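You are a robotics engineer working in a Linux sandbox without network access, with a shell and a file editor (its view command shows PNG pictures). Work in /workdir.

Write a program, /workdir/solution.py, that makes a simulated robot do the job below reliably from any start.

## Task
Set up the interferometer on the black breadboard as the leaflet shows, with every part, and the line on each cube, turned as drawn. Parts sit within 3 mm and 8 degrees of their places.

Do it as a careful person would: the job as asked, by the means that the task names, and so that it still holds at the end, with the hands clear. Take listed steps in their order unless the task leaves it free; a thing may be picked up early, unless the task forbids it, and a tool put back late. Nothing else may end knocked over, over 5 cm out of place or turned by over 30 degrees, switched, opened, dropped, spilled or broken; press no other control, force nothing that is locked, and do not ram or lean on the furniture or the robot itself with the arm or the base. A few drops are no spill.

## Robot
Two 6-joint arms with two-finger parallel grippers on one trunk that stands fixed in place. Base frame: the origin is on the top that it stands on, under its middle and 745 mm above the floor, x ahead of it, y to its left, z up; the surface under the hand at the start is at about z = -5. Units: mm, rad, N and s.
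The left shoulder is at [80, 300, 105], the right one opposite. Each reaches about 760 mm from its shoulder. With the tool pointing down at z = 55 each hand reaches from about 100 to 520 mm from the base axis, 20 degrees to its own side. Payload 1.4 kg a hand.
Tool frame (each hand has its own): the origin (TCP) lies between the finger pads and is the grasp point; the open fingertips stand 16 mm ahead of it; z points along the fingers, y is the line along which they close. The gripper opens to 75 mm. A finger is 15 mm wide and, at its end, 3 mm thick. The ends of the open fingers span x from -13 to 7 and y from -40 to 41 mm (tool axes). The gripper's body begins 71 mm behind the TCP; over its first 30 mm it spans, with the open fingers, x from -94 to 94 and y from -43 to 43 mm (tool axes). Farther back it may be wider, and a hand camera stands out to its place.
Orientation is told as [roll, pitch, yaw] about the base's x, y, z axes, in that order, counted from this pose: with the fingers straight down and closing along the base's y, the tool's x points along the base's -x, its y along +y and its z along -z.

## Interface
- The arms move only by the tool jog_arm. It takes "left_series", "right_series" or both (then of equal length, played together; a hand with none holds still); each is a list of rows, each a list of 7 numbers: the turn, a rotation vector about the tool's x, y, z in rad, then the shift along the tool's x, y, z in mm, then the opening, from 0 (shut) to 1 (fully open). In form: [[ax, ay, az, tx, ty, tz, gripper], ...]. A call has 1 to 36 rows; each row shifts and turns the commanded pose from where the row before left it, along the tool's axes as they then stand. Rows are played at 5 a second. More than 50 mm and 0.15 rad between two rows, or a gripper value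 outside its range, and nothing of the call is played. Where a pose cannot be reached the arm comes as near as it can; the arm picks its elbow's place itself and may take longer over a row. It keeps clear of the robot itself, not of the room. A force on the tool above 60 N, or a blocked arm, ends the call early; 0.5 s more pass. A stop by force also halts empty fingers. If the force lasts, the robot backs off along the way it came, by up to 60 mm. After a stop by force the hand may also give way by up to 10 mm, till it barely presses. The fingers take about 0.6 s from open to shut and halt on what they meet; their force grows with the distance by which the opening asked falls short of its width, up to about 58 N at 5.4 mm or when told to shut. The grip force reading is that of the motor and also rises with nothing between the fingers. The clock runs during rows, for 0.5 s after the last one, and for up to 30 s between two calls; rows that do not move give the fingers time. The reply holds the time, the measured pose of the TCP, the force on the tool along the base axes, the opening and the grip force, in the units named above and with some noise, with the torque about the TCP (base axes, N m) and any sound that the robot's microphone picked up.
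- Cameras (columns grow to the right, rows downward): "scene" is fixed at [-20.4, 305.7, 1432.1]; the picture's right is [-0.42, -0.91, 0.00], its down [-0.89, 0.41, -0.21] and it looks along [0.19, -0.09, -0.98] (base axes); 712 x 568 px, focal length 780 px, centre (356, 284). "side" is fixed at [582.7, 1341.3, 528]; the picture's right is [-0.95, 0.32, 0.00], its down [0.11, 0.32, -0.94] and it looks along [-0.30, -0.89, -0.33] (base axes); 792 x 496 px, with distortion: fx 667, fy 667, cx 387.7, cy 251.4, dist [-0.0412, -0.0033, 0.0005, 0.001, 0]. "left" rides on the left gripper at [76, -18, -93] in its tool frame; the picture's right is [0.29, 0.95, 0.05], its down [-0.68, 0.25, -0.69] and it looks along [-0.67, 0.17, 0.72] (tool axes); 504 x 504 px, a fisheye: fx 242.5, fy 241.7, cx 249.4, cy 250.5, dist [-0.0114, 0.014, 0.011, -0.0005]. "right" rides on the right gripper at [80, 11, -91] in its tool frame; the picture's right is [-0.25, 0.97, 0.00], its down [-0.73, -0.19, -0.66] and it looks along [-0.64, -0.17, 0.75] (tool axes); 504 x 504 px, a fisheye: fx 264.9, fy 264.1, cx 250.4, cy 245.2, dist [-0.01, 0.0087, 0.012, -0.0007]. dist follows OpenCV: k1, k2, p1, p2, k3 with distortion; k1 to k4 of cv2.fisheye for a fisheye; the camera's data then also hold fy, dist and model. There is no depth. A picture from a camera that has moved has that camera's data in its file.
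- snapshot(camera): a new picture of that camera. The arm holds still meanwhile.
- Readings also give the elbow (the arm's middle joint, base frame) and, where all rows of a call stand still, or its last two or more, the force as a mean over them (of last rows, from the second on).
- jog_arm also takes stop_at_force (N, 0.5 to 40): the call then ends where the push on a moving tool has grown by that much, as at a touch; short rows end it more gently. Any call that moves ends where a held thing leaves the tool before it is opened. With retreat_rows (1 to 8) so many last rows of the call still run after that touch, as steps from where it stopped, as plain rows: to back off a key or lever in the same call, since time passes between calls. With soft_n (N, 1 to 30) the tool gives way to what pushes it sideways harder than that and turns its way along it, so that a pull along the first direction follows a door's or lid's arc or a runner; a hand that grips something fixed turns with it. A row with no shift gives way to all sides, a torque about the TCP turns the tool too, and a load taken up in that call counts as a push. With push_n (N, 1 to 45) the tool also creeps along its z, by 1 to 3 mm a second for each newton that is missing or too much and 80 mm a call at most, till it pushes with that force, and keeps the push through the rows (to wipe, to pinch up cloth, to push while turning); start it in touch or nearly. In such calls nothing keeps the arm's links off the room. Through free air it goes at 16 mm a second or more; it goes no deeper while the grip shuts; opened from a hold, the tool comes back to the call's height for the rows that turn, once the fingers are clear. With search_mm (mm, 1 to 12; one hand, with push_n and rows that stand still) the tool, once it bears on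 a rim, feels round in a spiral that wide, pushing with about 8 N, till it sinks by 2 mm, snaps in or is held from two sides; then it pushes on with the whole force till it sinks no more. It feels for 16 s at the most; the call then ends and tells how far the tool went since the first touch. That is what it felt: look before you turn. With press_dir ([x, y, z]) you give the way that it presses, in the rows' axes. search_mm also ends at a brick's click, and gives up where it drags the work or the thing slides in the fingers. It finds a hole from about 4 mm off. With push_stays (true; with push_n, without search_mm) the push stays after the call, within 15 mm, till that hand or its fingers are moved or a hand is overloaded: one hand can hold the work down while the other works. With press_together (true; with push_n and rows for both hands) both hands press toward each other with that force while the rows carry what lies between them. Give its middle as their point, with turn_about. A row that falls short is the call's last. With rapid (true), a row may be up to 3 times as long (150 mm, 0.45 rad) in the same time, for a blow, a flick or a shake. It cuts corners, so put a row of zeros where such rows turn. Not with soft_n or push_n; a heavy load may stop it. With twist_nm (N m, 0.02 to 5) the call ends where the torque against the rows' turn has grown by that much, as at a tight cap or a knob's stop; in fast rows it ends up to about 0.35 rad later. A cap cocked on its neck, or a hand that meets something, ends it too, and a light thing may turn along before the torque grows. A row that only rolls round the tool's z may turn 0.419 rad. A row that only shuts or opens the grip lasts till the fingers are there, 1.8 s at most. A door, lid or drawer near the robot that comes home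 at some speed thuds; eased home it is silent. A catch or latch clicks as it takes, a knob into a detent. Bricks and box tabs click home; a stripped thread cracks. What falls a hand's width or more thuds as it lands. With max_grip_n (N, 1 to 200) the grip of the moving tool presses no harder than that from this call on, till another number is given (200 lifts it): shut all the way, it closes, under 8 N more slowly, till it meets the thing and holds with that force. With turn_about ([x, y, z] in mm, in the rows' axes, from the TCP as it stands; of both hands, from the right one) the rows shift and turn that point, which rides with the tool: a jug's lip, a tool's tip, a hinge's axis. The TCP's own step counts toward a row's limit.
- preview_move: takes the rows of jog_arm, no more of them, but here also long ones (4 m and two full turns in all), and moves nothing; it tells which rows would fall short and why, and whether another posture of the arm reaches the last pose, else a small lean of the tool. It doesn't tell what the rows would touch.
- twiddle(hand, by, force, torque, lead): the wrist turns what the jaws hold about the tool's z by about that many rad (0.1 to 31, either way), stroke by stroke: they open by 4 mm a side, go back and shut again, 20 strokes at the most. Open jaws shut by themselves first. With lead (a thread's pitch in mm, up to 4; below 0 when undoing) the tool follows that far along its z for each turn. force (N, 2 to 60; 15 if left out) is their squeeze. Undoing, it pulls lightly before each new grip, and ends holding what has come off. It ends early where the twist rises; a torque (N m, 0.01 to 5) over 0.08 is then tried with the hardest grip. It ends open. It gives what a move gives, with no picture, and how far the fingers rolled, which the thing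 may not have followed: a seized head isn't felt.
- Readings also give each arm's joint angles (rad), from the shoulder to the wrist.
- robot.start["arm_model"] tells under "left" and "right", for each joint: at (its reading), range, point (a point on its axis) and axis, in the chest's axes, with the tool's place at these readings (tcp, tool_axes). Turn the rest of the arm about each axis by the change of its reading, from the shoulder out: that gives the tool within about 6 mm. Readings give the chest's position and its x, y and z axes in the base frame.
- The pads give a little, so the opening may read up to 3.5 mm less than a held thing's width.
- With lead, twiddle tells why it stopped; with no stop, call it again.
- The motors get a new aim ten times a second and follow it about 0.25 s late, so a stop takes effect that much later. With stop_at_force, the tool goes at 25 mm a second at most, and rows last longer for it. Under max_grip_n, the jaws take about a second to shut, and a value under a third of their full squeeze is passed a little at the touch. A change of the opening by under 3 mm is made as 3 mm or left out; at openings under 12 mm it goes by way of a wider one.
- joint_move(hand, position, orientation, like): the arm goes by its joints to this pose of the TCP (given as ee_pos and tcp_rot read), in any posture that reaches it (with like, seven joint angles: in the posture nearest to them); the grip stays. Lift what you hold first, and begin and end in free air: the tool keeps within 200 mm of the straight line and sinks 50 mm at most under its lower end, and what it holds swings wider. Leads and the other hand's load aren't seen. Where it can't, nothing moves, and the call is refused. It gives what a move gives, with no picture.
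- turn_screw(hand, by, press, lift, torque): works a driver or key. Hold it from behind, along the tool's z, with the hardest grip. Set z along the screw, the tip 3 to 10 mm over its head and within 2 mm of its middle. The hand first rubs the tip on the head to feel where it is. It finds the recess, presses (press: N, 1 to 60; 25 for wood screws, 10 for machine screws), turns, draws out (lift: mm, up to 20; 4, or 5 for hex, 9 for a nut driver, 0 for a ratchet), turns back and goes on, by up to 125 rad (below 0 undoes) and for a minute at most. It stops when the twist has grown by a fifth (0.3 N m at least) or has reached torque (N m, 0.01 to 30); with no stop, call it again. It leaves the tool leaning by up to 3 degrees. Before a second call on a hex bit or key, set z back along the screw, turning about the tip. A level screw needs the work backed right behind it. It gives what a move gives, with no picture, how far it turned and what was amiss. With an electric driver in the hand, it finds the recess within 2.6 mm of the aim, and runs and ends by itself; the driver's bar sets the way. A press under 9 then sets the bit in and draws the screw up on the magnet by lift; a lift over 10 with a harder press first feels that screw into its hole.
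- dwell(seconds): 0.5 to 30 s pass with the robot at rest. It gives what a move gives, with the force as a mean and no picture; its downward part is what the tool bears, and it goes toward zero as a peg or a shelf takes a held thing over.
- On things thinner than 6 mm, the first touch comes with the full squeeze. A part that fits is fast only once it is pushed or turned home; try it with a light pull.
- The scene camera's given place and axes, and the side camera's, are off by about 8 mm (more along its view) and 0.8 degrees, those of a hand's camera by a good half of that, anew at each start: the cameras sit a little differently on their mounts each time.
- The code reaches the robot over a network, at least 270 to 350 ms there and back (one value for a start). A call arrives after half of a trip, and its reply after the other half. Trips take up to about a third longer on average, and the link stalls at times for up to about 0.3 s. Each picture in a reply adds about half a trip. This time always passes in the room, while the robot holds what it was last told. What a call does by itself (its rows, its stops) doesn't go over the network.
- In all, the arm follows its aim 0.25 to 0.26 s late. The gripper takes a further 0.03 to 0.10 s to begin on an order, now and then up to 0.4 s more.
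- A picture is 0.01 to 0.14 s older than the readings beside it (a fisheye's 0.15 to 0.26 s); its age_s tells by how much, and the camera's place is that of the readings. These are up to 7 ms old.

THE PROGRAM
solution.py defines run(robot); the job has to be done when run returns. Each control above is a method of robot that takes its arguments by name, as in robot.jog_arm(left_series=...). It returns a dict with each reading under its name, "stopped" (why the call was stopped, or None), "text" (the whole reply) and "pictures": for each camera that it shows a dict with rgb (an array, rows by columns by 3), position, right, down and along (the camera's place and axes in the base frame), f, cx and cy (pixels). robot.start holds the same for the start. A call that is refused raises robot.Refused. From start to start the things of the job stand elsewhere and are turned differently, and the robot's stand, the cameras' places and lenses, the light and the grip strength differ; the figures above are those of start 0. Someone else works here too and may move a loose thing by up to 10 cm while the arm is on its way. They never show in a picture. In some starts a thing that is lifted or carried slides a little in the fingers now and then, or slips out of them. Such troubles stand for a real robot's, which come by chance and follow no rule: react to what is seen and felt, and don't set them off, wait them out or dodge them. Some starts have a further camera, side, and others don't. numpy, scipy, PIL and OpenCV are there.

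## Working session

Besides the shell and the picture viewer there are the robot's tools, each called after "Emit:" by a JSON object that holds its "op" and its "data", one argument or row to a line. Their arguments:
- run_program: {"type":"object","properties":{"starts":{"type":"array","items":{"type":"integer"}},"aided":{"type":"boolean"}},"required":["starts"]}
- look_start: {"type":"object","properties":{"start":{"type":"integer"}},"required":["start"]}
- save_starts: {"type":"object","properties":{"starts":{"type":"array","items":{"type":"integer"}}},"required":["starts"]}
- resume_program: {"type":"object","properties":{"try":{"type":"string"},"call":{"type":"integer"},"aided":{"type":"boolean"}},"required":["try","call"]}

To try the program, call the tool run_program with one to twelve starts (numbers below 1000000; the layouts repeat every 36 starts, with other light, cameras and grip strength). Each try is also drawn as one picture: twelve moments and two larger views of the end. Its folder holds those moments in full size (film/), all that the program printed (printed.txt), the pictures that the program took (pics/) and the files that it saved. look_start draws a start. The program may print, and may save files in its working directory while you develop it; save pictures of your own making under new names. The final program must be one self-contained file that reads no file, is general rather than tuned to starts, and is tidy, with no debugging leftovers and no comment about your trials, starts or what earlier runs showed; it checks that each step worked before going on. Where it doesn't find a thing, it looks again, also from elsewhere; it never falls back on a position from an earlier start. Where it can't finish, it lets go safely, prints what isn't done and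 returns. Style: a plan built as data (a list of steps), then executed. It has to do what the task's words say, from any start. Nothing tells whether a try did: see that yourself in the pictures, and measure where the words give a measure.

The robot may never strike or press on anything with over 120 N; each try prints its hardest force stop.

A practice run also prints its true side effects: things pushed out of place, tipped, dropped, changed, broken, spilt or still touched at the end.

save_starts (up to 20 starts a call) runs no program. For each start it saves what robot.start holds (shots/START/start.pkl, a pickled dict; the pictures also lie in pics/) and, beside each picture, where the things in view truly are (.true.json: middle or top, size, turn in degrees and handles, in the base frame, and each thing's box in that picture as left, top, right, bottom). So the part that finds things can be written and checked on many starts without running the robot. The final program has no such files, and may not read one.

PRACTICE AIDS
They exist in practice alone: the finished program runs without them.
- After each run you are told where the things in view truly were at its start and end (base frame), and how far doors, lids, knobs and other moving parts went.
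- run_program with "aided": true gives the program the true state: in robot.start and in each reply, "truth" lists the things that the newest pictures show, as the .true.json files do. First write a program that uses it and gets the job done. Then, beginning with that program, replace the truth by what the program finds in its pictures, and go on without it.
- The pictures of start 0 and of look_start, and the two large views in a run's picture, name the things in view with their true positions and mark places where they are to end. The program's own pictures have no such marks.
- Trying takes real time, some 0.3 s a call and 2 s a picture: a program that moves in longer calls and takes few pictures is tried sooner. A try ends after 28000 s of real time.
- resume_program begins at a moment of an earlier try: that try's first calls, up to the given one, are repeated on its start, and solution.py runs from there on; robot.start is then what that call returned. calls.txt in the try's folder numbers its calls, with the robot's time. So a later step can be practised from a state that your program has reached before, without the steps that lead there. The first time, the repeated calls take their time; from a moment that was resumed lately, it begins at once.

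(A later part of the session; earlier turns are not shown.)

```bash
cd /workdir && cat src/d_camera.py src/e_board.py src/f_match.py
```

```text
# ---------------------------------------------------------------- pictures

def camera_pose(picture):
    axes = np.array([picture[key] for key in ("right", "down", "along")]).T
    return pose(Rotation.from_matrix(axes).as_rotvec(), picture["position"])


def sample(image, pixels, mode=cv2.INTER_LINEAR):
    """Image values at an array of pixel positions; zero outside."""
    flat = pixels.reshape(-1, 2)
    width = min(max(len(flat), 1), 4096)
    padded = np.zeros((max(1, -(-len(flat) // width)) * width, 2), np.float32)
    padded[:len(flat)] = flat
    values = cv2.remap(image, padded.reshape(-1, width, 2), None, mode)
    values = values.reshape(len(padded), -1)[:len(flat)]
    return values.reshape(pixels.shape[:-1] + image.shape[2:])


class Lens:
    """Maps points in a camera's own frame to pixels."""

    def __init__(self, picture):
        self.fisheye = picture.get("model") == "fisheye"
        self.focal = np.array([picture["f"], picture.get("fy", picture["f"])], np.float32)
        self.centre = np.array([picture["cx"], picture["cy"]], np.float32)
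        self.dist = [float(k) for k in picture.get("dist", np.zeros(5))]
        self.shape = picture["rgb"].shape[:2]

    def project(self, points):
        x, y, z = np.moveaxis(points, -1, 0)
        k = self.dist
        if self.fisheye:
            r = np.sqrt(x * x + y * y) + 1e-9
            t = np.arctan2(r, z)
            t2 = t * t
            gain = t * (1 + t2 * (k[0] + t2 * (k[1] + t2 * (k[2] + t2 * k[3])))) / r
        else:
            z = np.maximum(z, 1e-3)
            r2 = np.minimum((x * x + y * y) / (z * z), 1)
            gain = (1 + r2 * (k[0] + r2 * (k[1] + r2 * k[4]))) / z
        gain = np.where(z > 1, gain, 1e3)
        return np.stack([x * gain, y * gain], -1) * self.focal + self.centre


def ramp(x, zero, one):
    return np.clip((x - zero) / (one - zero), 0, 1)


class View:
    """A picture with the pose of its camera, and the edges and paints found in it."""

    TABLE = grid(range(120, 520, 20), range(-600, 800, 20), [0])

    def __init__(self, picture, T, covered=()):
        self.rgb = np.ascontiguousarray(picture["rgb"], np.uint8)
        self.lens = Lens(picture)
        self.T = T
        self.valid = np.ones(self.lens.shape, np.float32)
        if self.lens.fisheye:
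            labels = cv2.connectedComponents(np.uint8(cv2.blur(self.rgb, (5, 5)).max(2) < 9))[1]
            rim = np.isin(labels, [n for n in labels[[0, 0, -1, -1], [0, -1, 0, -1]] if n])
            self.valid[ndimage.binary_dilation(rim, iterations=7)] = 0
        for corners in covered:
            pixels = self.lens.project(corners)
            cv2.fillConvexPoly(self.valid, cv2.convexHull(np.int32(pixels.clip(-3e3, 3e3).round())), 0)
        self.valid = cv2.erode(self.valid, np.ones((3, 3)), borderValue=0)

    def project(self, points):
        return self.lens.project((points - self.T[:3, 3]) @ self.T[:3, :3])

    def shows(self, points):
        return sample(self.valid, self.project(points)) > 0.9

    @cached_property
    def balanced(self):
        """The picture divided by the table's colour."""
        colours = sample(self.rgb, self.project(self.TABLE[self.shows(self.TABLE)]))
        if len(colours) < 50:
            colours = self.rgb[self.valid > 0]
        light = colours.sum(1)
        low, high = np.percentile(light, [45, 80])
        return np.float32(self.rgb / (np.median(colours[(light >= low) & (light <= high)], 0) + 1))

    @cached_property
    def tensor(self):
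        """Squared colour gradients: xx - yy, 2 xy and xx + yy."""
        image = cv2.GaussianBlur(np.sqrt(self.balanced + 0.05), (0, 0), 0.7)
        gx, gy = (cv2.Scharr(image, -1, *order) / 32 for order in ((1, 0), (0, 1)))
        return np.dstack([np.mean(g, 2) for g in (gx * gx - gy * gy, 2 * gx * gy, gx * gx + gy * gy)])

    @cached_property
    def edges(self):
        """Edge direction as a doubled angle, of length near one on a clear edge."""
        floor = 0.006 ** 2 + 4 * np.percentile(self.tensor[..., 2][self.valid > 0], 30)
        return np.float32(self.tensor[..., :2] / (self.tensor[..., 2:] + floor) * self.valid[..., None])

    @cached_property
    def bare_table(self):
        """One where the picture shows the table: wide, plain stretches of its colour."""
        colour = cv2.blur(self.balanced, (3, 3))
        light = colour.mean(2)
        plain = np.uint8((np.abs(np.log(light + 1e-3)) < 0.5) & (np.ptp(colour, axis=2) < 0.17 * light)
                         & (norm(cv2.blur(self.edges, (3, 3)), axis=2) < 0.6) & (self.valid > 0))
        labels = cv2.connectedComponents(cv2.erode(plain, np.ones((3, 3))), connectivity=4)[1]
        wide = np.unique(labels[cv2.distanceTransform(plain, cv2.DIST_L2, 3) > 20])
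        return cv2.dilate(np.float32(np.isin(labels, wide)), np.ones((5, 5)))

    @cached_property
    def paints(self):
        """For each paint, how well each pixel suits it, from 0 to 1."""
        hue, saturation, value = cv2.split(cv2.cvtColor(self.balanced + 0.03, cv2.COLOR_RGB2HSV))

        def tint(middle, width, least=0.4):
            return ramp(np.abs(wrap(hue - middle, 360)), width + 8, width) * ramp(saturation, least / 2, least)

        grey = ramp(saturation, 0.45, 0.25)
        maps = dict(red=tint(355, 14), orange=tint(24, 10), brass=tint(38, 14, 0.35), yellow=tint(52, 12),
                    green=tint(130, 30), blue=tint(212, 18), black=ramp(value, 0.9, 0.62),
                    ink=ramp(value / cv2.dilate(value, np.ones((9, 9))), 0.95, 0.7),
                    white=grey * ramp(value, 1.0, 1.3), alloy=grey * ramp(value, 0.6, 1.0),
                    card=grey * ramp(value, 0.7, 1.1))
        return {paint: np.float32(suits * self.valid) for paint, suits in maps.items()}


# ---------------------------------------------------------------- breadboard

# In the board's frame: x to the right and y upward in the leaflet's plan, z = 0 on its top.
PITCH, LAST_HOLE, BOARD_HALF, BOARD_THICK = 25, (7, 3), (187.5, 100), 12
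BEAM_LINES = [((-150, -75), (100, -75)), ((-25, -75), (-25, 12.5)),
              ((-25, 12.5), (162.5, 12.5)), ((100, -75), (100, 75))]
BEAM = np.vstack([np.linspace(a, b, int(norm(np.subtract(a, b)) / 3)) for a, b in BEAM_LINES])

RING_NOISE = 0.25

# A camera's pose in the board's frame at nominal size, the holes it saw, and its covariance.
BoardSighting = namedtuple("BoardSighting", "camera holes spread")


def on_plane(xy):
    return np.concatenate([xy, np.zeros(xy.shape[:-1] + (1,))], -1)


def warp(H, points):
    return cv2.perspectiveTransform(np.float64(points)[None], H)[0]


def redness(image):
    """How much redder than its surroundings each pixel is."""
    image = np.float32(image)
    red = (image[..., 0] - image[..., 1]) / (image[..., 0] + image[..., 1] + 20)
    return cv2.GaussianBlur(red, (0, 0), 1.2) - cv2.blur(red, (25, 25))


class BoardImage:
    """A picture redrawn onto the board's plane, with the rings of the holes found in it."""

    STEP = 0.7
    CORNER = np.array([-260.0, -170.0])
    POINTS = on_plane(np.stack(np.meshgrid(np.arange(-260, 260, STEP),
                                           np.arange(-170, 170, STEP)), -1)).astype(np.float32)

    def __init__(self, view, camera):
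        self.lens, self.to_camera = view.lens, inv(camera).astype(np.float32)
        self.rgb = sample(view.rgb, self.pixels(self.POINTS), cv2.INTER_CUBIC)
        r = np.hypot(*np.mgrid[-10:11, -10:11]) * self.STEP
        ring = np.float32(np.exp(-(r - 3.1) ** 2 / 1.6) - 0.6 * np.exp(-r ** 2 / 4.5))
        fit = np.pad(cv2.matchTemplate(np.float32(self.rgb[..., 1]), ring, cv2.TM_CCOEFF_NORMED), 10)
        i, j = np.nonzero((fit == cv2.dilate(fit, np.ones((15, 15)))) & (fit > 0.5) & (fit < 0.999))
        self.strength = fit[i, j]
        self.rings = self.CORNER + self.STEP * np.c_[
            j + peak_offset(fit[i, j - 1], fit[i, j], fit[i, j + 1]),
            i + peak_offset(fit[i - 1, j], fit[i, j], fit[i + 1, j])]

    def pixels(self, points):
        return self.lens.project(points @ self.to_camera[:3, :3].T + self.to_camera[:3, 3])


def peak_offset(before, peak, after):
    return 0.5 * (before - after) / (before - 2 * peak + after - 1e-9)


def grow_lattice(rings, strength):
    """Number the rings that form a square lattice: (mask of those rings, map to numbers)."""
    z = rings[:, 0] + 1j * rings[:, 1]
    apart = z[None] - z[:, None]
    next_to = np.abs(np.abs(apart) - PITCH) < 5.5
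    best = np.zeros(len(rings), bool), None
    for seed in np.argsort(-next_to.sum(1).clip(0, 4) - strength)[:6]:
        steps = apart[seed][next_to[seed]]
        if not len(steps):
            continue
        cells = apart[seed] / (np.median(np.abs(steps)) * np.exp(0.25j * np.angle(np.sum(steps ** 4))))
        cells, H = np.c_[cells.real, cells.imag], None
        for reach in (1.6, 2.5, 4, 6, 9, 20):
            ok = (norm(cells - cells.round(), axis=1) < 0.15) & (norm(cells, axis=1) < reach)
            if ok.sum() < 4:
                break
            H = cv2.findHomography(rings[ok], cells[ok].round())[0] if ok.sum() >= 12 else None
            if H is None:
                affine = np.linalg.lstsq(np.c_[rings[ok], np.ones(ok.sum())], cells[ok].round(), None)
                H = np.vstack([affine[0].T, EZ])
            cells = warp(H, rings)
        if H is not None and ok.sum() > best[0].sum() and abs(np.linalg.det(H)) > 1e-5:
            best = ok, H
    return best


def sight_board(view, camera):
    """Find the board's holes from a rough camera pose (board frame, at nominal size)."""
    image = BoardImage(view, camera)
    ok, H = grow_lattice(image.rings, image.strength)
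    if ok.sum() < 14:
        return None
    rings, red = image.rings[ok], redness(image.rgb)
    cells = warp(H, rings).round()
    offsets = grid(range(-3, 4), range(-3, 4)) + np.median(rings / PITCH - cells, 0).round()
    votes = np.array([
        np.sum(sample(red, (warp(inv(H), BEAM / PITCH - o) - image.CORNER) / image.STEP) > 0.04)
        - 3 * np.any(np.abs(cells + o) > LAST_HOLE, 1).sum() for o in offsets])
    if np.sort(votes)[-2] > votes.max() - 6:
        return None
    holes = on_plane((cells + offsets[votes.argmax()]) * PITCH)
    return sight_board_closely(view, resect(view.lens, camera, holes, image.pixels(on_plane(rings))))


def sight_board_closely(view, camera, within=2.0):
    """The same, from a camera pose that is already good to a few mm."""
    image = BoardImage(view, camera)
    cells = (image.rings / PITCH).round()
    ok = (norm(image.rings - cells * PITCH, axis=1) < within) & np.all(np.abs(cells) <= LAST_HOLE, 1)
    if ok.sum() < 10:
        return None
    holes, pixels = on_plane(cells[ok] * PITCH), image.pixels(on_plane(image.rings[ok]))
    camera = resect(view.lens, camera, holes, pixels)
    ok = norm(view.lens.project(apply(inv(camera), holes)) - pixels, axis=1) < 0.7
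    if ok.sum() < max(10, len(ok) / 2):
        return None
    moved = view.lens.project(apply(inv(camera @ nudge(np.vstack([np.zeros(6), 1e-4 * np.eye(6)]))), holes[ok]))
    J = (moved[1:] - moved[0]).reshape(6, -1) / 1e-4 / RING_NOISE
    return BoardSighting(camera, ok.sum(), inv(J @ J.T + 1e-6 * np.eye(6)))


def resect(lens, camera, points, pixels):
    def error(x):
        return (lens.project(apply(inv(camera @ nudge(x)), points)) - pixels).ravel()

    x = least_squares(error, np.zeros(6), loss="soft_l1", f_scale=0.3, x_scale=[0.01] * 3 + [2] * 3).x
    return camera @ nudge(x)


def find_board(view):
    """Rough poses of the board in an overhead view, from its red beam lines; best first."""
    step, corner, height = 2.0, np.array([-50.0, -800.0]), 8.0
    xy = np.stack(np.meshgrid(np.arange(400), np.arange(850)), -1) * step + corner
    image = sample(view.rgb, view.project(on_plane(xy) + EZ * height))
    lines = cv2.GaussianBlur(np.clip(redness(image), -0.02, 0.06), (0, 0), 1.5)
    found = []
    for yaw, size in grid(np.arange(0, 360, 3) * DEG, (0.93, 0.98, 1.03, 1.08)):
        template = np.zeros((191, 191), np.float32)
        u, v = (apply(spin(EZ, yaw), on_plane(BEAM))[:, :2] * size / step + 95).round().astype(int).T
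        template[v, u] = 1
        _, top, _, place = cv2.minMaxLoc(cv2.matchTemplate(lines, template, cv2.TM_CCORR))
        found.append((top, upright([*(corner + step * np.add(place, 95)), height], yaw), size))
    return [entry[1:] for entry in sorted(found, key=lambda entry: -entry[0])[:6]]


def rescaled(T, factor):
    T = T.copy()
    T[..., :3, 3] *= factor
    return T


def whiten(covariance):
    return inv(np.linalg.cholesky(covariance))


def calibrate(models, sightings, board, size):
    """Fit the arms' errors and the board's pose and size to (hand, angles, sighting) records."""
    hands = list(models)
    spread, count = ArmModel.SPREAD, len(ArmModel.SPREAD)
    data = {hand: [np.array(column) for column in zip(*[
        (q, seen.camera, whiten(seen.spread + ARM_NOISE)) for h, q, seen in sightings if h == hand])]
        for hand in hands}

    def unpack(x):
        for i, hand in enumerate(hands):
            models[hand].set_errors(x[5 + i * count:5 + (i + 1) * count] * spread)
        return board @ upright(x[:3] * 30, x[3] * 3 * DEG), size + x[4] * 0.05

    def misfits(x):
        B, s = unpack(x)
        return np.vstack([
            np.einsum("nij,nj->ni", weight, nudge_of(
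                inv(B @ rescaled(cameras, s)) @ models[hand].tool(q) @ models[hand].mount))
            for hand, (q, cameras, weight) in data.items()])

    start = np.concatenate([np.zeros(5)] + [models[hand].errors / spread for hand in hands])
    for loss in ("linear", "cauchy"):
        start = least_squares(lambda x: np.r_[misfits(x).ravel(), x], start, loss=loss, f_scale=3).x
    misfit = np.sqrt(np.median(np.mean(misfits(start) ** 2, 1)))
    return *unpack(start), misfit


def fuse(prior, prior_spread, seen, seen_spread):
    """Best pose from two estimates of it; the prior alone if they disagree grossly."""
    gap = nudge_of(inv(prior) @ seen)
    gain = inv(prior_spread + seen_spread)
    return prior @ nudge(prior_spread @ gain @ gap) if gap @ gain @ gap < 300 else prior


# ---------------------------------------------------------------- fitting shapes to pictures

def visible_features(shape, size, T, view):
    """What the view sees of the shape at T: edge points, their normals in the picture, skin, paints."""
    points, along, skin, paints = shape.seen_from(apply(inv(T), view.T[:3, 3]) / size)
    points, skin = apply(T, points * size), apply(T, skin * size)
    step = unit(view.project(points + 0.5 * along @ T[:3, :3].T) - view.project(points))
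    return points, np.c_[-step[:, 1], step[:, 0]], skin, paints


def doubled(normals):
    return np.stack([normals[..., 0] ** 2 - normals[..., 1] ** 2, 2 * normals[..., 0] * normals[..., 1]], -1)


def paint_weights(paints, view):
    """Each telling paint with the mask of its samples and its share of the verdict."""
    masks = {paint: paints == paint for paint in np.unique(paints) if paint in view.paints}
    total = sum(mask.sum() ** 0.3 for mask in masks.values())
    return [(paint, mask, mask.sum() ** 0.3 / total) for paint, mask in masks.items()]


def verdict(edge, paint):
    return np.maximum(edge + 0.15, 0) / 1.15 * (0.1 + 0.9 * paint ** 1.5)


def match(shape, size, poses, views):
    """How well the views show the shape, from 0 to 1, at each of some poses that differ little."""
    poses = poses.reshape(-1, 4, 4)
    middle = poses[norm(poses - poses.mean(0), axis=(1, 2)).argmin()]
    total, weight = np.zeros(len(poses)), np.zeros(len(poses))
    for view in views:
        points, normals, skin, paints = visible_features(shape, size, middle, view)
        if len(points) < 5:
            continue
        to_camera = np.float32(inv(view.T) @ poses @ inv(middle))

        def pixels(p):
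            return view.lens.project(np.float32(p) @ np.swapaxes(to_camera[:, :3, :3], 1, 2) + to_camera[:, None, :3, 3])

        at = pixels(points)
        shown = sample(view.valid, at).mean(1)
        edge = np.sum(sample(view.edges, at) * doubled(normals), 2).mean(1) / (shown + 0.02)
        paint, known = 0.01, 0.02
        for name, mask, share in paint_weights(paints, view):
            at = pixels(skin[mask])
            paint += share * sample(view.paints[name], at).mean(1)
            known += share * sample(view.valid, at).mean(1)
        total += shown * verdict(edge, paint / known)
        weight += shown
    return total / np.maximum(weight, 0.3)


def outline_match(shape, size, T, view):
    """How well the shape's edges alone show in the view: about 0 by chance, 1 at the most."""
    points, normals, _, _ = visible_features(shape, size, T, view)
    pixels = view.project(points)
    return np.sum(sample(view.edges, pixels) * doubled(normals)) / (sample(view.valid, pixels).sum() + 5)


def nearest_edges(view, points, normals, reach):
    """Look along each normal for the picture's edge: its pixel, and a weight from 0 to 1."""
    steps = np.arange(-reach - 0.5, reach + 0.6, 0.5)
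    start = view.project(points)
    line = start[:, None] + normals[:, None] * steps[:, None]
    across = doubled(normals)[:, None]
    strength = np.sqrt(np.maximum(np.sum(sample(view.tensor, line, cv2.INTER_CUBIC)[..., :2] * across, 2), 0))
    clear = np.sum(sample(view.edges, line) * across, 2)[:, 1:-1]
    peak = (strength[:, 1:-1] >= strength[:, :-2]) & (strength[:, 1:-1] > strength[:, 2:])
    merit = peak * np.maximum(clear, 0) * strength[:, 1:-1] ** 0.3 * np.exp(-(steps[1:-1] / reach) ** 2)
    rows, best = np.arange(len(points)), merit.argmax(1)
    fine = np.clip(peak_offset(*[strength[rows, best + k] for k in range(3)]), -0.5, 0.5)
    weight = (merit[rows, best] > 0) * ramp(clear[rows, best], 0.15, 0.8)
    return start + normals * (steps[best + 1] + 0.5 * fine)[:, None], weight


def refine(shape, size, T, views, freedom, frame=None, reaches=(4, 3, 2, 2, 1.5, 1.5)):
    """Move the pose T until the shape's edges lie on those in the views.

    freedom holds the expected error of T: turns about and shifts along the axes of frame.
    """
    frame = pose(at=T[:3, 3]) if frame is None else frame
    freedom, x = np.asarray(freedom, float), np.zeros(6)

    def moved(x):
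        return frame @ nudge(x * freedom) @ inv(frame) @ T

    for reach in reaches:
        now = moved(x)
        trials = moved(x + np.vstack([np.zeros(6), 0.01 * np.eye(6)])) @ inv(now)
        A, b = np.eye(6), -x
        for view in views:
            points, normals, _, _ = visible_features(shape, size, now, view)
            if len(points) < 5:
                continue
            found, weight = nearest_edges(view, points, normals, reach)
            gaps = np.sum((view.project(apply(trials, points)) - found) * normals, 2)
            J = (gaps[1:] - gaps[0]) / 0.01
            weight = weight / (1 + (gaps[0] / (0.4 * reach)) ** 2)
            A, b = A + (J * weight) @ J.T, b - J @ (weight * gaps[0])
        x = x + np.linalg.solve(A, b)
    return moved(x)
```

```bash
cd /workdir && cat src/g_room.py src/g_search.py src/h_arm.py
```

```text
# ---------------------------------------------------------------- obstacles

CELL, MAP_CORNER = 2.5, np.array([-300.0, -1100.0])
CELLS = np.float32(on_plane(np.stack(np.meshgrid(np.arange(480), np.arange(920)), -1) * CELL + MAP_CORNER))
PART_HEIGHT, CLUTTER_HEIGHT, HIGH_CLUTTER_HEIGHT, BULKY_HEIGHT = 108, 30, 55, 145
LEAFLET_HEIGHT, LEAFLET_SLOPE = 280, 1.5
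# The camera mast and the arms' feet: x, y, radius and height.
ROBOT_PILLARS = [(0, 0, 55, 900), (60, 300, 48, 150), (60, -300, 48, 150)]


def to_cells(points):
    return (points[..., :2] - MAP_CORNER) / CELL


def disc(radius):
    return cv2.getStructuringElement(cv2.MORPH_ELLIPSE, (2 * int(round(radius / CELL)) + 1,) * 2)


def raise_to(heights, outline, height):
    """Raise the cells under the outline's convex hull to at least this height."""
    corners = cv2.convexHull(np.int32(to_cells(outline).round().clip(0, np.array(heights.shape[::-1]) - 1)))
    x, y, w, h = cv2.boundingRect(corners)
    patch = cv2.fillConvexPoly(np.zeros((h, w), np.float32), corners - (x, y), float(height))
    np.maximum(heights[y:y + h, x:x + w], patch, out=heights[y:y + h, x:x + w])


def backdrop(views, board, size, table):
    """Heights of whatever covers the table in overhead views: from the sure to the worst case."""
    pixels = [view.project(CELLS + EZ * table) for view in views]
    seen = np.any([sample(view.valid, at) > 0.5 for view, at in zip(views, pixels)], 0)
    covered = np.all([sample(view.bare_table, at) < 0.5 for view, at in zip(views, pixels)], 0)
    on_board = apply(inv(board), CELLS)[..., :2] / size
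    covered &= np.any(np.abs(on_board) > np.add(BOARD_HALF, 8), -1)
    fixed = np.float32(np.all(np.abs(on_board) < BOARD_HALF, -1) * BOARD_THICK * size)
    for x, y, radius, height in ROBOT_PILLARS:
        fixed[norm(CELLS - np.float32([x, y, 0]), axis=-1) < radius] = height

    def leaflets(mask):
        wide = cv2.morphologyEx(np.uint8(mask & (on_board[..., 1] > 200)), cv2.MORPH_OPEN, np.ones((29, 29)))
        depth = CELL * np.cumsum(np.maximum.accumulate(wide, axis=1), axis=1)
        return np.minimum(LEAFLET_SLOPE * depth, LEAFLET_HEIGHT)

    bulky = cv2.morphologyEx(np.uint8(covered), cv2.MORPH_OPEN, disc(21)) & (np.abs(on_board[..., 0]) > 440)
    sure = np.maximum(fixed, leaflets(covered & seen))
    likely = np.maximum(sure, CLUTTER_HEIGHT * covered)
    worst = np.max([sure, HIGH_CLUTTER_HEIGHT * covered, BULKY_HEIGHT * bulky, leaflets(covered)], 0)
    return [np.float32(heights) for heights in (sure, likely, worst, worst)]


class Room:
    """Height maps of the obstacles, widened by growing margins."""

    MARGINS = (2.5, 5, 10, 22)
    PRICES = (1000, 4, 1, 0.25)
    BLOCKED = 1000

    def __init__(self, table, backdrop, outlines=()):
        self.table = table
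        things = np.zeros(CELLS.shape[:2], np.float32)
        for outline in outlines:
            raise_to(things, outline, outline[:, 2].max() - table)
        widened = [cv2.dilate(np.maximum(heights, things), disc(margin))
                   for heights, margin in zip(backdrop, self.MARGINS)]
        self.maps = np.dstack([heights + np.float32(0.6 * margin) * (heights > 0)
                               for heights, margin in zip(widened, self.MARGINS)])

    def risk(self, points, over_table=2.5):
        """The price of nearness for each set of points; BLOCKED or more if they would touch."""
        heights = np.maximum(sample(self.maps, to_cells(points), cv2.INTER_NEAREST), over_table)
        return np.sqrt(np.sum(points[..., 2:] - self.table < heights, -2)) @ self.PRICES


# ---------------------------------------------------------------- finding parts

def scan(kind, size, views, places, count):
    """Those of the places where the views look most as if such a part stood there."""
    paint, height, reach = kind.mark
    votes, voters = np.zeros(len(places)), np.full(len(places), 1e-9)
    marks = np.float32(places + EZ * size * height)
    for view in views:
        pixels, distance = view.project(marks), norm(marks - view.T[:3, 3], axis=1)
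        gaps = cv2.distanceTransform(np.uint8(view.paints[paint] * (1 - view.bare_table) < 0.3), cv2.DIST_L2, 3)
        weight = sample(view.valid, pixels) * (view.lens.focal[0] / distance) ** 2
        votes += weight * (sample(gaps, pixels) * distance / view.lens.focal[0] < reach)
        voters += weight
    places = places[votes > 0.55 * voters]
    scores = np.zeros(len(places))
    tiles = (places[:, :2] // 80) @ (1, 100)
    for here in (tiles == tile for tile in np.unique(tiles)):
        near = nearest_views(views, places[here].mean(0) + EZ * size * height, 3)
        scores[here] = np.max([match(kind.shape, size, pose(at=places[here]) @ turn, near)
                               for turn in standing_turns(kind, 22.5)], 0)
    peaks = []
    while len(peaks) < count and scores.max(initial=0) > 0.1:
        peaks.append(places[scores.argmax()])
        scores[norm(places - peaks[-1], axis=1) < 20] = 0
    return peaks


def standing_turns(kind, step=15):
    return spin(EZ, np.arange(0, kind.period - 1e-6, step * DEG))


def nearest_views(views, point, count):
    """The views that show a point in most detail, no two from the same direction."""
    chosen = []
    for view in sorted(views[::-1], key=lambda view: norm(view.T[:3, 3] - point) / view.lens.focal[0]):
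        alike = [unit(view.T[:3, 3] - point) @ unit(other.T[:3, 3] - point) > 0.98 for other in chosen]
        if len(chosen) < count and not any(alike) and view.shows(point + grid(*[(-10, 10)] * 3)).all():
            chosen.append(view)
    return chosen


def best_matches(kind, size, views, turns, places, count=1):
    """The best (score, pose) pairs among the given turns, each at the best of the places."""
    found = []
    for turn in turns:
        poses = pose(at=places) @ turn
        scores = match(kind.shape, size, poses, views)
        found.append((scores.max(), poses[scores.argmax()]))
    return sorted(found, key=lambda entry: -entry[0])[:count]


def patch_round(place, reach, step):
    steps = np.arange(-round(reach / step), round(reach / step) + 1) * step
    offsets = grid(steps, steps, [0])
    return place + offsets[norm(offsets, axis=1) < reach + step / 2]


def fit_standing(kind, size, views, place, reach):
    """Score and pose of a part that stands within reach of a place."""
    found = []
    for _, T in best_matches(kind, size, views, standing_turns(kind), patch_round(place, reach, 2), 3):
        T = refine(kind.shape, size, T, views, (0, 0, 0.2, 4, 4, 0), reaches=(3, 2, 1.5))
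        found.append((match(kind.shape, size, T, views)[0], T))
    return max(found, key=lambda entry: entry[0])


def fit_held(kind, size, view, T, pads):
    """Pose of a part that was at T between the pads, where it may have slid and swung since."""
    slides = grid(np.array([-2, 0, 2]) * DEG, np.arange(-8, 9) * 2.5 * DEG, [0],
                  np.arange(-9, 10, 1.5), (-1, 0, 1), np.arange(-6, 13, 1.5))
    poses = pads @ nudge(slides) @ inv(pads) @ T
    corners = size * grid(*np.c_[kind.shape.low, kind.shape.high])

    def moved(a, b):
        return norm(apply(a, corners) - apply(b, corners), axis=-1).mean(-1)

    def merits(poses):
        return match(kind.shape, size, poses, [view]) * (1 - 0.15 * ramp(moved(poses, T), 1, 10))

    scores, starts = merits(poses), [T]
    for _ in range(6):
        starts.append(poses[scores.argmax()])
        scores[moved(poses, starts[-1]) < 2.5] = 0
    fits = [refine(kind.shape, size, start, [view], (0.05, 0.05, 0.04, 1.5, 1, 1.5), pads) for start in starts]
    return max(fits, key=lambda fit: merits(fit)[0])


# ---------------------------------------------------------------- arms

class Trouble(Exception):
    """Something didn't go as planned."""


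class NoWay(Trouble):
    """A move was given up before it began."""


def effort(poses):
    """For each step along a series of poses, the share of one row's limit that it takes."""
    steps = nudge_of(inv(poses[:-1]) @ poses[1:])
    return np.maximum(norm(steps[:, :3], axis=1) / 0.145, norm(steps[:, 3:], axis=1) / 48)


def between(knots, at):
    """Linear interpolation between the rows of knots, at fractional row numbers."""
    return np.stack([np.interp(at, np.arange(len(knots)), column) for column in np.transpose(knots)], -1)


def eased(knots, pace=0.85):
    """A path through joint angles that starts and ends gently."""
    fine = between(knots, np.linspace(0, len(knots) - 1, 12 * len(knots) - 11))
    spent = np.r_[0, np.cumsum(effort(forward(fine)) + 1e-9)]
    count = int(spent[-1] / pace) + 3
    speed = np.minimum(np.minimum(np.arange(count), np.arange(count)[::-1]) + 1, 3)
    return between(fine, np.interp(np.cumsum(speed) / speed.sum() * spent[-1], spent, np.arange(len(fine))))


class Arm:
    """One arm: moves it along joint paths, allowing for friction, and takes its pictures."""

    def __init__(self, robot, hand):
        self.robot, self.hand = robot, hand
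        self.side = 1 if hand == "left" else -1
        self.foot = shift(60, 300 * self.side, 105)
        mount = inv(self.read_pose(robot.start)) @ camera_pose(robot.start["pictures"][hand])
        self.model = ArmModel(self.foot[:3, 3], mount)
        self.rest = np.array([95 * self.side, -14, -10, 72, 0, 0]) * DEG
        self.command = self.motors = self.read_motors(robot.start)
        self.slack, self.lead = np.zeros(6), np.zeros(6)
        self.asked_opening = self.opening = robot.start[hand + "_opening"]
        self.load = np.zeros((0, 3))
        self.first_view = self.view(robot.start["pictures"][hand])

    def read_pose(self, reply):
        turn = Rotation.from_euler("xyz", reply[self.hand + "_tcp_rot"]).as_rotvec()
        return pose(turn, reply[self.hand + "_ee_pos"]) @ POINT_DOWN

    def read_motors(self, reply):
        """The motor angles that best suit both the joint readings and the pose reading."""
        j = reply[self.hand + "_joint angles"]
        q = np.array([-self.side * j[0], j[1], j[3] - np.pi / 2, j[4],
                      self.side * (j[5] - np.pi / 2), -self.side * j[6]])
        trials = forward(q + 0.04 * DEG * np.vstack([np.zeros(6), np.eye(6)]))
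        gaps = nudge_of(inv(self.read_pose(reply)) @ self.foot @ trials) / np.repeat([0.06 * DEG, 0.3], 3)
        J = gaps[1:] - gaps[0]
        return q - 0.04 * DEG * np.linalg.solve(J @ J.T + np.eye(6), J @ gaps[0])

    @property
    def angles(self):
        return self.motors + self.slack

    @property
    def tool(self):
        return self.model.tool(self.angles)

    def rows(self, commands):
        """The series that takes the commanded pose through these joint angles, at the asked opening."""
        poses = forward(np.array([self.command, *commands]))
        grip = float(np.clip(self.asked_opening / FULL_OPENING, 0, 1))
        return {self.hand + "_series": [[*map(float, step), grip] for step in nudge_of(inv(poses[:-1]) @ poses[1:])]}

    def play(self, commands, **options):
        """Command these joint angles, one to a row; returns why the call ended early, if it did."""
        reply = self.robot.jog_arm(**self.rows(commands), **options)
        motors = self.read_motors(reply)
        self.slack = np.clip(self.slack - (motors - self.motors), -PLAY, PLAY)
        self.motors, self.opening = motors, reply[self.hand + "_opening"]
        ended = reply["stopped"] or ("out of reach" if "out of reach" in reply["text"] else None)
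        self.command = motors if ended else commands[-1]
        return ended

    def can_follow(self, path):
        """Whether the robot finds this path clear of itself."""
        rows = self.rows(path[::-(len(path) // 36 + 1)][::-1])
        return "would fall short" not in self.robot.preview_move(**rows)["text"]

    def follow(self, path):
        """Go through these joint angles, with the command leading each moving joint by its friction."""
        steps = np.diff([self.angles, *path], axis=0)
        limit = (DRAG + PLAY) * (np.abs(steps).sum(0) > LEAST_TURN)
        commands, self.lead = [self.command], self.command - self.angles
        for q, step in zip(path, steps):
            self.lead = np.clip(self.lead + 2 * limit * step / LEAST_TURN, -limit, limit)
            pieces = int(1.05 * effort(forward(np.array([commands[-1], q + self.lead])))[0]) + 1
            commands += list(np.linspace(commands[-1], q + self.lead, pieces + 1)[1:])
        commands = np.array(commands[1:] + commands[-1:])
        for chunk in np.array_split(commands, -(-len(commands) // 36)):
            ended = self.play(chunk)
            if ended:
                raise Trouble(f"the {self.hand} arm was stopped: {ended}")

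    def trim(self, share):
        """In free air, what remains between command and reading is an offset to allow for."""
        self.command = self.command + share * (self.angles + self.lead - self.command)

    def glide(self, T, stride=5):
        """Move the tool straight to T, by so many mm a row."""
        self.follow(self.straight(self.tool, T, stride))

    def straight(self, start, end, stride):
        way = nudge_of(inv(start) @ end)
        count = int(max(norm(way[3:]), 150 * norm(way[:3])) / stride) + 1
        path = self.model.angles(start @ nudge(np.outer(np.arange(1, count + 1) / count, way)))
        if joint_room(path).min() < -0.03:
            raise NoWay(f"the {self.hand} arm can't go straight there")
        return path

    def bringing(self, point, target):
        """The tool pose that brings a point of the tool to the target without turning the wrist sideways."""
        now, then = apply(inv(self.model.base), [apply(self.tool, point), target])
        swing = spin(EZ, np.arctan2(then[1], then[0]) - np.arctan2(now[1], now[0]))
        T = self.model.base @ swing @ inv(self.model.base) @ self.tool
        return pose(at=target - apply(T, point)) @ T

    def come_down(self, point, target, within):
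        """Lower a point of the tool to the target, again and again until it arrives near enough."""
        for attempt in range(8):
            T = self.bringing(point, target)
            above = shift(z=9) @ T
            self.follow([*self.straight(self.tool, above, 5), *self.straight(above, T, 2)])
            self.trim(0.7)
            if norm((apply(self.tool, point) - target)[:2]) < within + 0.06 * attempt:
                return

    def relax(self):
        """Stop pressing on whatever the tool touches."""
        self.play(np.linspace(self.command, self.motors, 4)[1:])

    def set_opening(self, opening, **options):
        self.asked_opening = min(opening, FULL_OPENING)
        self.play([self.command] * 3, **options)

    def risk(self, room, q, points=None):
        """The room's price for these joint angles; points in the tool frame stand for the hand."""
        if points is None:
            points = np.vstack([hand_points(max(self.opening, self.asked_opening), self.model.mount), self.load])
        return room.risk(np.concatenate([apply(self.model.tool(q), points),
                                         apply(self.model.base, forearm_points(q))], -2))

    def raised(self, q, height):
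        """Joint angles with the tool higher up, leaning outward no more than that takes."""
        T = self.model.tool(q)
        across = apply(spin(EZ, q[0]), EY)
        ways = self.model.angles(shift(z=height) @ about(T[:3, 3], spin(across, -np.arange(0, 50, 4) * DEG)) @ T)
        fit = joint_room(ways) > min(0.04, joint_room(q) - 1e-3)
        if fit.any():
            return ways[fit.argmax()]
        return q - np.eye(6)[1] * height / max(norm((T - self.foot)[:2, 3]), 300)

    def way_price(self, room, knots):
        steps = effort(self.model.tool(knots))
        path = between(knots, np.concatenate([i + spaced(0, 1, 0.4 / (n + 0.1)) for i, n in enumerate(steps)]))
        tools = self.model.tool(path)
        low = apply(tools, np.vstack([16 * EZ, self.load]))[1:, :, 2].min(1) < room.table + PART_HEIGHT + 10
        risk = self.risk(room, path)[1:] + Room.BLOCKED * (joint_room(path[1:]) < 0)
        return ((1 + 3 * risk) @ effort(tools) + 0.15 * low @ norm(np.diff(tools[:, :2, 3], axis=0), axis=1)
                + Room.BLOCKED * (risk.max() >= Room.BLOCKED))

    def travel(self, room, goal, onward=()):
        """Go to the joint angles by the least risky way over the obstacles, if it can go onward from there."""
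        rises, falls = ([self.raised(q, height) for height in (0, 30, 60, 100, 140, 190)] for q in (self.angles, goal))
        for swing, bend in ((0.5, 0.5), (0.4, 1), (0.6, 0), (0, 1), (1, 0)):
            share = np.array([swing] + [bend] * 5)
            ways = [np.array(rises[:up + 1] + [rises[up] + share * (falls[down] - rises[up])] + falls[down::-1])
                    for up, down in itertools.product(range(6), repeat=2)]
            prices = [self.way_price(room, knots) for knots in ways]
            path = eased(ways[np.argmin(prices)])
            if min(prices) < Room.BLOCKED and self.can_follow([*path, *onward]):
                self.follow(path)
                self.trim(0.5)
                return
        raise NoWay(f"the {self.hand} arm has no clear way")

    @cached_property
    def viewpoints(self):
        """Many joint angles that hold the hand above the parts, looking down or ahead."""
        swing, radius, height, turn, lean, aside = np.random.default_rng(0).uniform(
            (-2.3, 80, 25, -1.7, -0.9, -0.5), (2.3, 560, 130, 1.7, 0.2, 0.5), (14000, 6)).T
        q = backward(spin(EZ, swing) @ shift(radius, 0, PART_HEIGHT + height - self.foot[2, 3])
                     @ spin(EY, lean) @ spin(EX, aside) @ spin(EZ, turn) @ POINT_DOWN)
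        return q[joint_room(q) > 0.05]

    def would_see(self, q, points):
        """For each of these joint angles: which points the camera would show, and their offsets from it."""
        cameras = np.float32(self.model.tool(q) @ self.model.mount)
        offsets = np.float32(points) - cameras[:, None, :3, 3]
        pixels = self.first_view.lens.project(offsets @ cameras[:, :3, :3])
        return sample(cv2.erode(self.first_view.valid, np.ones((49, 49))), pixels) > 0.9, offsets

    def view(self, picture, holding=False):
        """The picture with the hand masked out, unless it is of a part between the fingers."""
        hulls = [] if holding else hand_hulls(self.opening)
        return View(picture, self.tool @ self.model.mount, [apply(inv(self.model.mount), hull) for hull in hulls])

    def look(self, holding=False):
        return self.view(self.robot.snapshot(camera=self.hand)["pictures"][self.hand], holding)
```

```bash
cd /workdir && cat src/i_bench.py src/j_route.py 
```

```text
# ---------------------------------------------------------------- the bench

HOLDER_TOP, HOLDER_FLOOR = 38, 4
HOLDER = Shape(pillar((0, HOLDER_TOP), 12.5, "black"), box(10, (-21, -12), (22, 32), "black"))
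HOLDERS = [(-150, -75), (-87.5, -75), (-25, -75), (100, -75), (-25, 12.5), (37.5, 12.5), (100, 12.5),
           (162.5, 12.5), (100, 75)]
# The score from which a part counts as found, and how far a stand lifts the parts that come in one.
FOUND = 0.3
STAND_FLOORS = {"screen": 4, "plate": 5}


def spread_out(points, count):
    """Indices of some of the points, as far from each other as can be."""
    chosen = [norm(points - points.mean(0), axis=1).argmin()]
    while len(chosen) < min(count, len(points)):
        chosen.append(norm(points[:, None] - points[chosen], axis=2).min(1).argmax())
    return chosen


class Part:
    """One of the parts: where it is, and how deep it stands in something there."""

    def __init__(self, kind, pose, depth=0):
        self.kind, self.pose, self.depth = kind, pose, depth


class Bench:
    """The arms, the board and the things around them, as far as they have been measured."""

    def __init__(self, robot):
        self.robot = robot
        self.arms = [Arm(robot, hand) for hand in ("left", "right")]
        self.scene_pose = camera_pose(robot.start["pictures"]["scene"])
        self.overviews = [View(robot.start["pictures"]["scene"], self.scene_pose)]
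        self.views, self.parts = [], []
        self.board, self.size, self.table, self.backdrop = None, 1.0, 0.0, None

    def overview(self):
        view = View(self.robot.snapshot(camera="scene")["pictures"]["scene"], self.scene_pose)
        self.views.append(view)
        return view

    def fold_arms(self):
        for arm in self.arms:
            arm.asked_opening = FULL_OPENING
            arm.follow(eased(np.array([arm.angles, np.r_[arm.angles[0], arm.rest[1:]], arm.rest])))

    def park(self, room, but=None):
        for arm in self.arms:
            if arm is not but and np.abs(arm.angles - arm.rest).max() > 0.1:
                arm.travel(room, arm.rest)

    def visit(self, arm, room, q):
        """Bring the open hand to these joint angles, if it has a way there."""
        self.park(room, but=arm)
        arm.asked_opening = FULL_OPENING
        try:
            arm.travel(room, q)
        except NoWay:
            return False
        return True

    def on_board(self, T):
        return rescaled(inv(self.board) @ T, 1 / self.size)

    def drift(self, view):
        """The small motion from where the arm reckons its view to be to where the board's holes put it."""
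        seen = sight_board_closely(view, self.on_board(view.T), 4)
        if not seen:
            return np.eye(4)
        return fuse(view.T, ARM_NOISE, self.board @ rescaled(seen.camera, self.size), seen.spread) @ inv(view.T)

    def set_board(self, board, size):
        self.board, self.size = board, size
        self.table = board[2, 3] - BOARD_THICK * size
        self.backdrop = backdrop(self.overviews, board, size, self.table)
        self.blind_room = Room(self.table, [np.maximum(heights, PART_HEIGHT + 10) for heights in self.backdrop])

    def room(self, without=None):
        """The obstacles, less the one part that the hand is to touch."""
        things = [(HOLDER, self.board @ shift(x * self.size, y * self.size)) for x, y in HOLDERS]
        things += [(part.kind.shape, part.pose) for part in self.parts if part is not without]
        maps = [heights.copy() for heights in self.backdrop]
        if without:
            own = norm(CELLS[..., :2] - np.float32(self.middle(without)[:2]), axis=-1) < 32
            for heights in maps[1:]:
                heights[own] = maps[0][own]
        return Room(self.table, maps, [apply(T, self.size * outline) for shape, T in things for outline in shape.outlines])

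    def middle(self, part):
        return apply(part.pose, self.size * part.kind.shape.middle)

    def find_board(self):
        """Find the board roughly; returns how the scene camera sees it."""
        for _ in range(3):
            view = self.overview()
            self.overviews.append(view)
            for board, size in find_board(view):
                sighting = sight_board(view, rescaled(inv(board) @ view.T, 1 / size))
                if sighting:
                    self.set_board(board, size)
                    return sighting
        raise Trouble("the breadboard isn't in sight")

    def board_viewpoints(self, arm, count):
        """Joint angles, unlike each other, from which the hand's camera sees many holes well."""
        holes = apply(self.board, on_plane(grid(range(-7, 8), range(-3, 4))) * PITCH * self.size)
        shown, offsets = arm.would_see(arm.viewpoints, holes)
        q = arm.viewpoints[np.sum(shown & (np.sum(offsets ** 2, 2) < -480 * offsets[..., 2]), 1) >= 22]
        q = q[arm.risk(self.blind_room, q) == 0]
        return sorted(q[spread_out(q, count)], key=lambda angles: angles[5]) if len(q) >= count else []

    def calibrate(self):
        """Measure the board and the errors of the arms and cameras. An arm that can't see it stays idle."""
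        from_above = self.find_board()
        taken = []
        for arm in self.arms:
            for q in self.board_viewpoints(arm, 14):
                if self.visit(arm, self.blind_room, q):
                    view = arm.look()
                    taken.append((arm, arm.angles, view, sight_board(view, self.on_board(view.T))))
        sightings = [(arm.hand, q, seen) for arm, q, _, seen in taken if seen]
        self.arms = [arm for arm in self.arms if sum(hand == arm.hand for hand, _, _ in sightings) >= 7]
        if not self.arms:
            raise Trouble("the hands' cameras don't make out the breadboard")
        board, size, misfit = calibrate({arm.hand: arm.model for arm in self.arms}, sightings, self.board, self.size)
        if misfit > 4:
            raise Trouble("the arms' readings don't agree with their pictures")
        self.scene_pose = fuse(self.scene_pose, SCENE_NOISE, board @ rescaled(from_above.camera, size), from_above.spread)
        for view in self.overviews:
            view.T = self.scene_pose
        for arm, q, view, _ in taken:
            view.T = arm.model.tool(q) @ arm.model.mount
            self.views += [view] if arm in self.arms else []
        self.set_board(board, size)

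    @cached_property
    def work_area(self):
        """The cells on the table that an arm can reach."""
        table = cv2.morphologyEx(np.uint8(self.backdrop[1] == 0), cv2.MORPH_CLOSE, disc(130),
                                 borderType=cv2.BORDER_REPLICATE)
        reach = np.min([norm(CELLS[..., :2] - arm.foot[:2, 3], axis=-1) for arm in self.arms], 0)
        return (((cv2.dilate(table, disc(60)) > 0) | (reach < 200)) & (reach < 700)
                & (self.backdrop[0] < 2 * BOARD_THICK))

    def survey(self, points, times, least, room):
        """Take close pictures until no further one would show at least so many points that lack some."""
        shown, offsets = (np.concatenate(c) for c in zip(*[arm.would_see(arm.viewpoints, points) for arm in self.arms]))
        owners = [(arm, q) for arm in self.arms for q in arm.viewpoints]
        worth, directions = shown * ramp(norm(offsets, axis=2), 440, 230), unit(offsets)
        lacking, chosen = np.full(len(points), times), []

        def count(seen, direction):
            lacking[seen] -= 1
            worth[(np.einsum("vpk,pk->vp", directions, direction) > 0.93) & seen] = 0

        for view in self.views:
            offset = points - view.T[:3, 3]
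            count(view.shows(points) & (norm(offset, axis=1) < 400), np.float32(unit(offset)))
        for _ in range(400):
            gains = worth @ np.float32(lacking > 0)
            best = gains.argmax()
            if gains[best] < least or len(chosen) >= 24:
                break
            arm, q = owners[best]
            if arm.risk(room, q, hand_points(FULL_OPENING, arm.model.mount)) == 0:
                chosen.append((arm, q))
                count(worth[best] > 0.2, directions[best])
            worth[best] = 0
        for arm, q in sorted(chosen, key=lambda entry: (entry[0].side, -entry[0].side * entry[1][0])):
            if self.visit(arm, room, q):
                self.views.append(arm.look())

    def places(self, cells):
        """Points on the table, or on the board where that lies."""
        return CELLS[cells] + np.outer(self.table + self.backdrop[0][cells], EZ)

    def candidates(self, kind, cells):
        """Scored parts of a kind that may stand on these cells."""
        places = self.places(cells) + EZ * self.size * STAND_FLOORS.get(kind.name, 0)
        found = []
        for place in scan(kind, self.size, self.views, places, 6):
            views = nearest_views(self.views, place + EZ * self.size * kind.mark[1], 6)
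            score, T = fit_standing(kind, self.size, views, place, 4)
            found.append((score * min(1, 0.25 + len(views) / 4), Part(kind, T)))
        return found

    def take_stock(self, cells):
        """Add the parts that the views show on these cells, and that are still missing."""
        found = [entry for kind in KINDS.values() if self.missing(kind) for entry in self.candidates(kind, cells)]
        self.dev = found
        for score, part in sorted(found, key=lambda entry: -entry[0]):
            free = all(norm((self.middle(part) - self.middle(other))[:2]) > 22 for other in self.parts)
            if score > FOUND and free and self.missing(part.kind):
                self.parts.append(part)

    def missing(self, kind):
        return kind.count - sum(part.kind is kind for part in self.parts)

    def find_parts(self):
        covered = self.work_area & (self.backdrop[1] > self.backdrop[0])
        points = self.places(covered)
        points = points[np.unique(points[:, :2] // 45, axis=0, return_index=True)[1]]
        self.survey(points + 45 * EZ, 2, 2.5, self.blind_room)
        self.take_stock(self.work_area)

    def free_berths(self, part, room):
        """Where a part may wait for another grip: in a free holder, or on an open stretch of table."""
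        berths = []
        if "steel" in part.kind.shape.paints:
            for x, y in HOLDERS:
                T = self.board @ pose(at=self.size * np.array([x, y, HOLDER_FLOOR]))
                if all(norm((other.pose - T)[:2, 3]) > 20 for other in self.parts if other is not part):
                    berths.append(Berth(T, self.size * (HOLDER_TOP - HOLDER_FLOOR), 3))
        clear = CELL * cv2.distanceTransform(np.uint8((room.maps[..., 1] == 0) & self.work_area), cv2.DIST_L2, 3)
        places, clear = self.places(clear > 28), clear[clear > 28]
        reach = np.array([norm(places[:, :2] - arm.foot[:2, 3], axis=1) for arm in self.arms])
        merit = np.minimum(clear, 70) - 0.1 * np.abs(reach - 330).sum(0)
        for _ in range(30):
            best = merit.argmax()
            if merit[best] > -np.inf:
                berths.append(Berth(pose(at=places[best]), 0, 2 if part.kind.name == "cube" else 6 + 100 / clear[best]))
                merit[norm(places - places[best], axis=1) < 50] = -np.inf
        return berths


# ---------------------------------------------------------------- choosing grips and ways

# The gap between each open finger and the part, and the straight lift at both ends of a carry.
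FINGER_GAP, LIFT = 8, 30
# A place to put a part: its pose there, how deep it sinks in, and the price of all that must follow.
Berth = namedtuple("Berth", "pose depth price")
# An arm with its tool's pose in a part's frame, the part's width there, and the price of the whole way.
Grip = namedtuple("Grip", "arm tool width price")


def grips_of(kind, size):
    """Tool poses in a part's frame, with the part's width and a price for each."""
    tools, widths, prices = [], [], []
    for pinch in kind.pinches:
        yaw, lean = grid((0, 180), range(-96, 97, 6)).T * DEG
        tools.append(upright(size * np.array(pinch.centre), yaw + (pinch.axis == "x") * np.pi / 2)
                     @ POINT_DOWN @ spin(EY, lean) @ shift(z=-8))
        widths.append(np.full(len(yaw), size * pinch.width))
        prices.append(pinch.price + (lean + 0.2) ** 2 + 3 * np.maximum(lean, 0))
    return [np.concatenate(column) for column in (tools, widths, prices)]


def reach_prices(arm, room, tools, widths, depths):
    """The price of having the opened hand at these tool poses and lifting it; infinite if it can't."""
    q = arm.model.angles(tools)
    spare = np.minimum(joint_room(q), joint_room(arm.model.angles(shift(z=np.maximum(depths + 12, LIFT)) @ tools)))
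    prices = np.full(spare.shape, np.inf)
    for width in np.unique(widths):
        hand = hand_points(width + 2 * FINGER_GAP, arm.model.mount)
        chosen = np.flatnonzero((spare > 0.03) & (widths == width))
        for batch in (chosen[i:i + 2000] for i in range(0, len(chosen), 2000)):
            prices.flat[batch] = arm.risk(room, q.reshape(-1, 6)[batch], hand) + 0.1 / spare.flat[batch]
    return np.where(prices < Room.BLOCKED, prices, np.inf)


class Route:
    """The cheapest ways of a part to its seat: straight, or by berths where it is gripped anew."""

    def __init__(self, bench, part, seat):
        self.part, self.arms, self.room = part, bench.arms, bench.room(without=part)
        self.tools, self.widths, prices = grips_of(part.kind, bench.size)
        self.berths = [seat._replace(pose=seat.pose @ spin(EZ, yaw)) for yaw in np.arange(0, 6.28, part.kind.period)]
        self.berths += [berth._replace(pose=berth.pose @ turn) for berth in bench.free_berths(part, self.room)
                        for turn in standing_turns(part.kind, 30)]
        poses, depths, onward = (np.array(column) for column in zip(*self.berths))
        reach = np.array([reach_prices(arm, self.room, poses[:, None] @ self.tools, self.widths, depths[:, None])
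                          for arm in self.arms])
        self.onward = np.where(onward > 0, np.inf, 0)
        for _ in range(3):
            self.held = prices + np.min(reach + self.onward[:, None], 1)
            self.onward = np.where(onward > 0, onward + np.min(reach + self.held[:, None], (0, 2)), 0)

    def best_grips(self):
        """The grips for the part where it is now: the cheapest first, and no two nearly alike."""
        part, grips = self.part, []
        prices = self.held + [reach_prices(arm, self.room, part.pose @ self.tools, self.widths, part.depth)
                              for arm in self.arms]
        while prices.min() < np.inf:
            arm, best = np.unravel_index(prices.argmin(), prices.shape)
            grips.append(Grip(self.arms[arm], self.tools[best], self.widths[best], prices.min()))
            prices[arm, max(best - 2, 0):best + 3] = np.inf
        return grips

    def best_berths(self, arm, tool, width):
        """The berths for the part as the arm holds it, the cheapest first."""
        poses, depths, _ = (np.array(column) for column in zip(*self.berths))
        prices = np.minimum(self.onward, 500) + reach_prices(arm, self.room, poses @ tool, width, depths)
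        return [self.berths[i] for i in np.argsort(prices) if prices[i] < np.inf]
```

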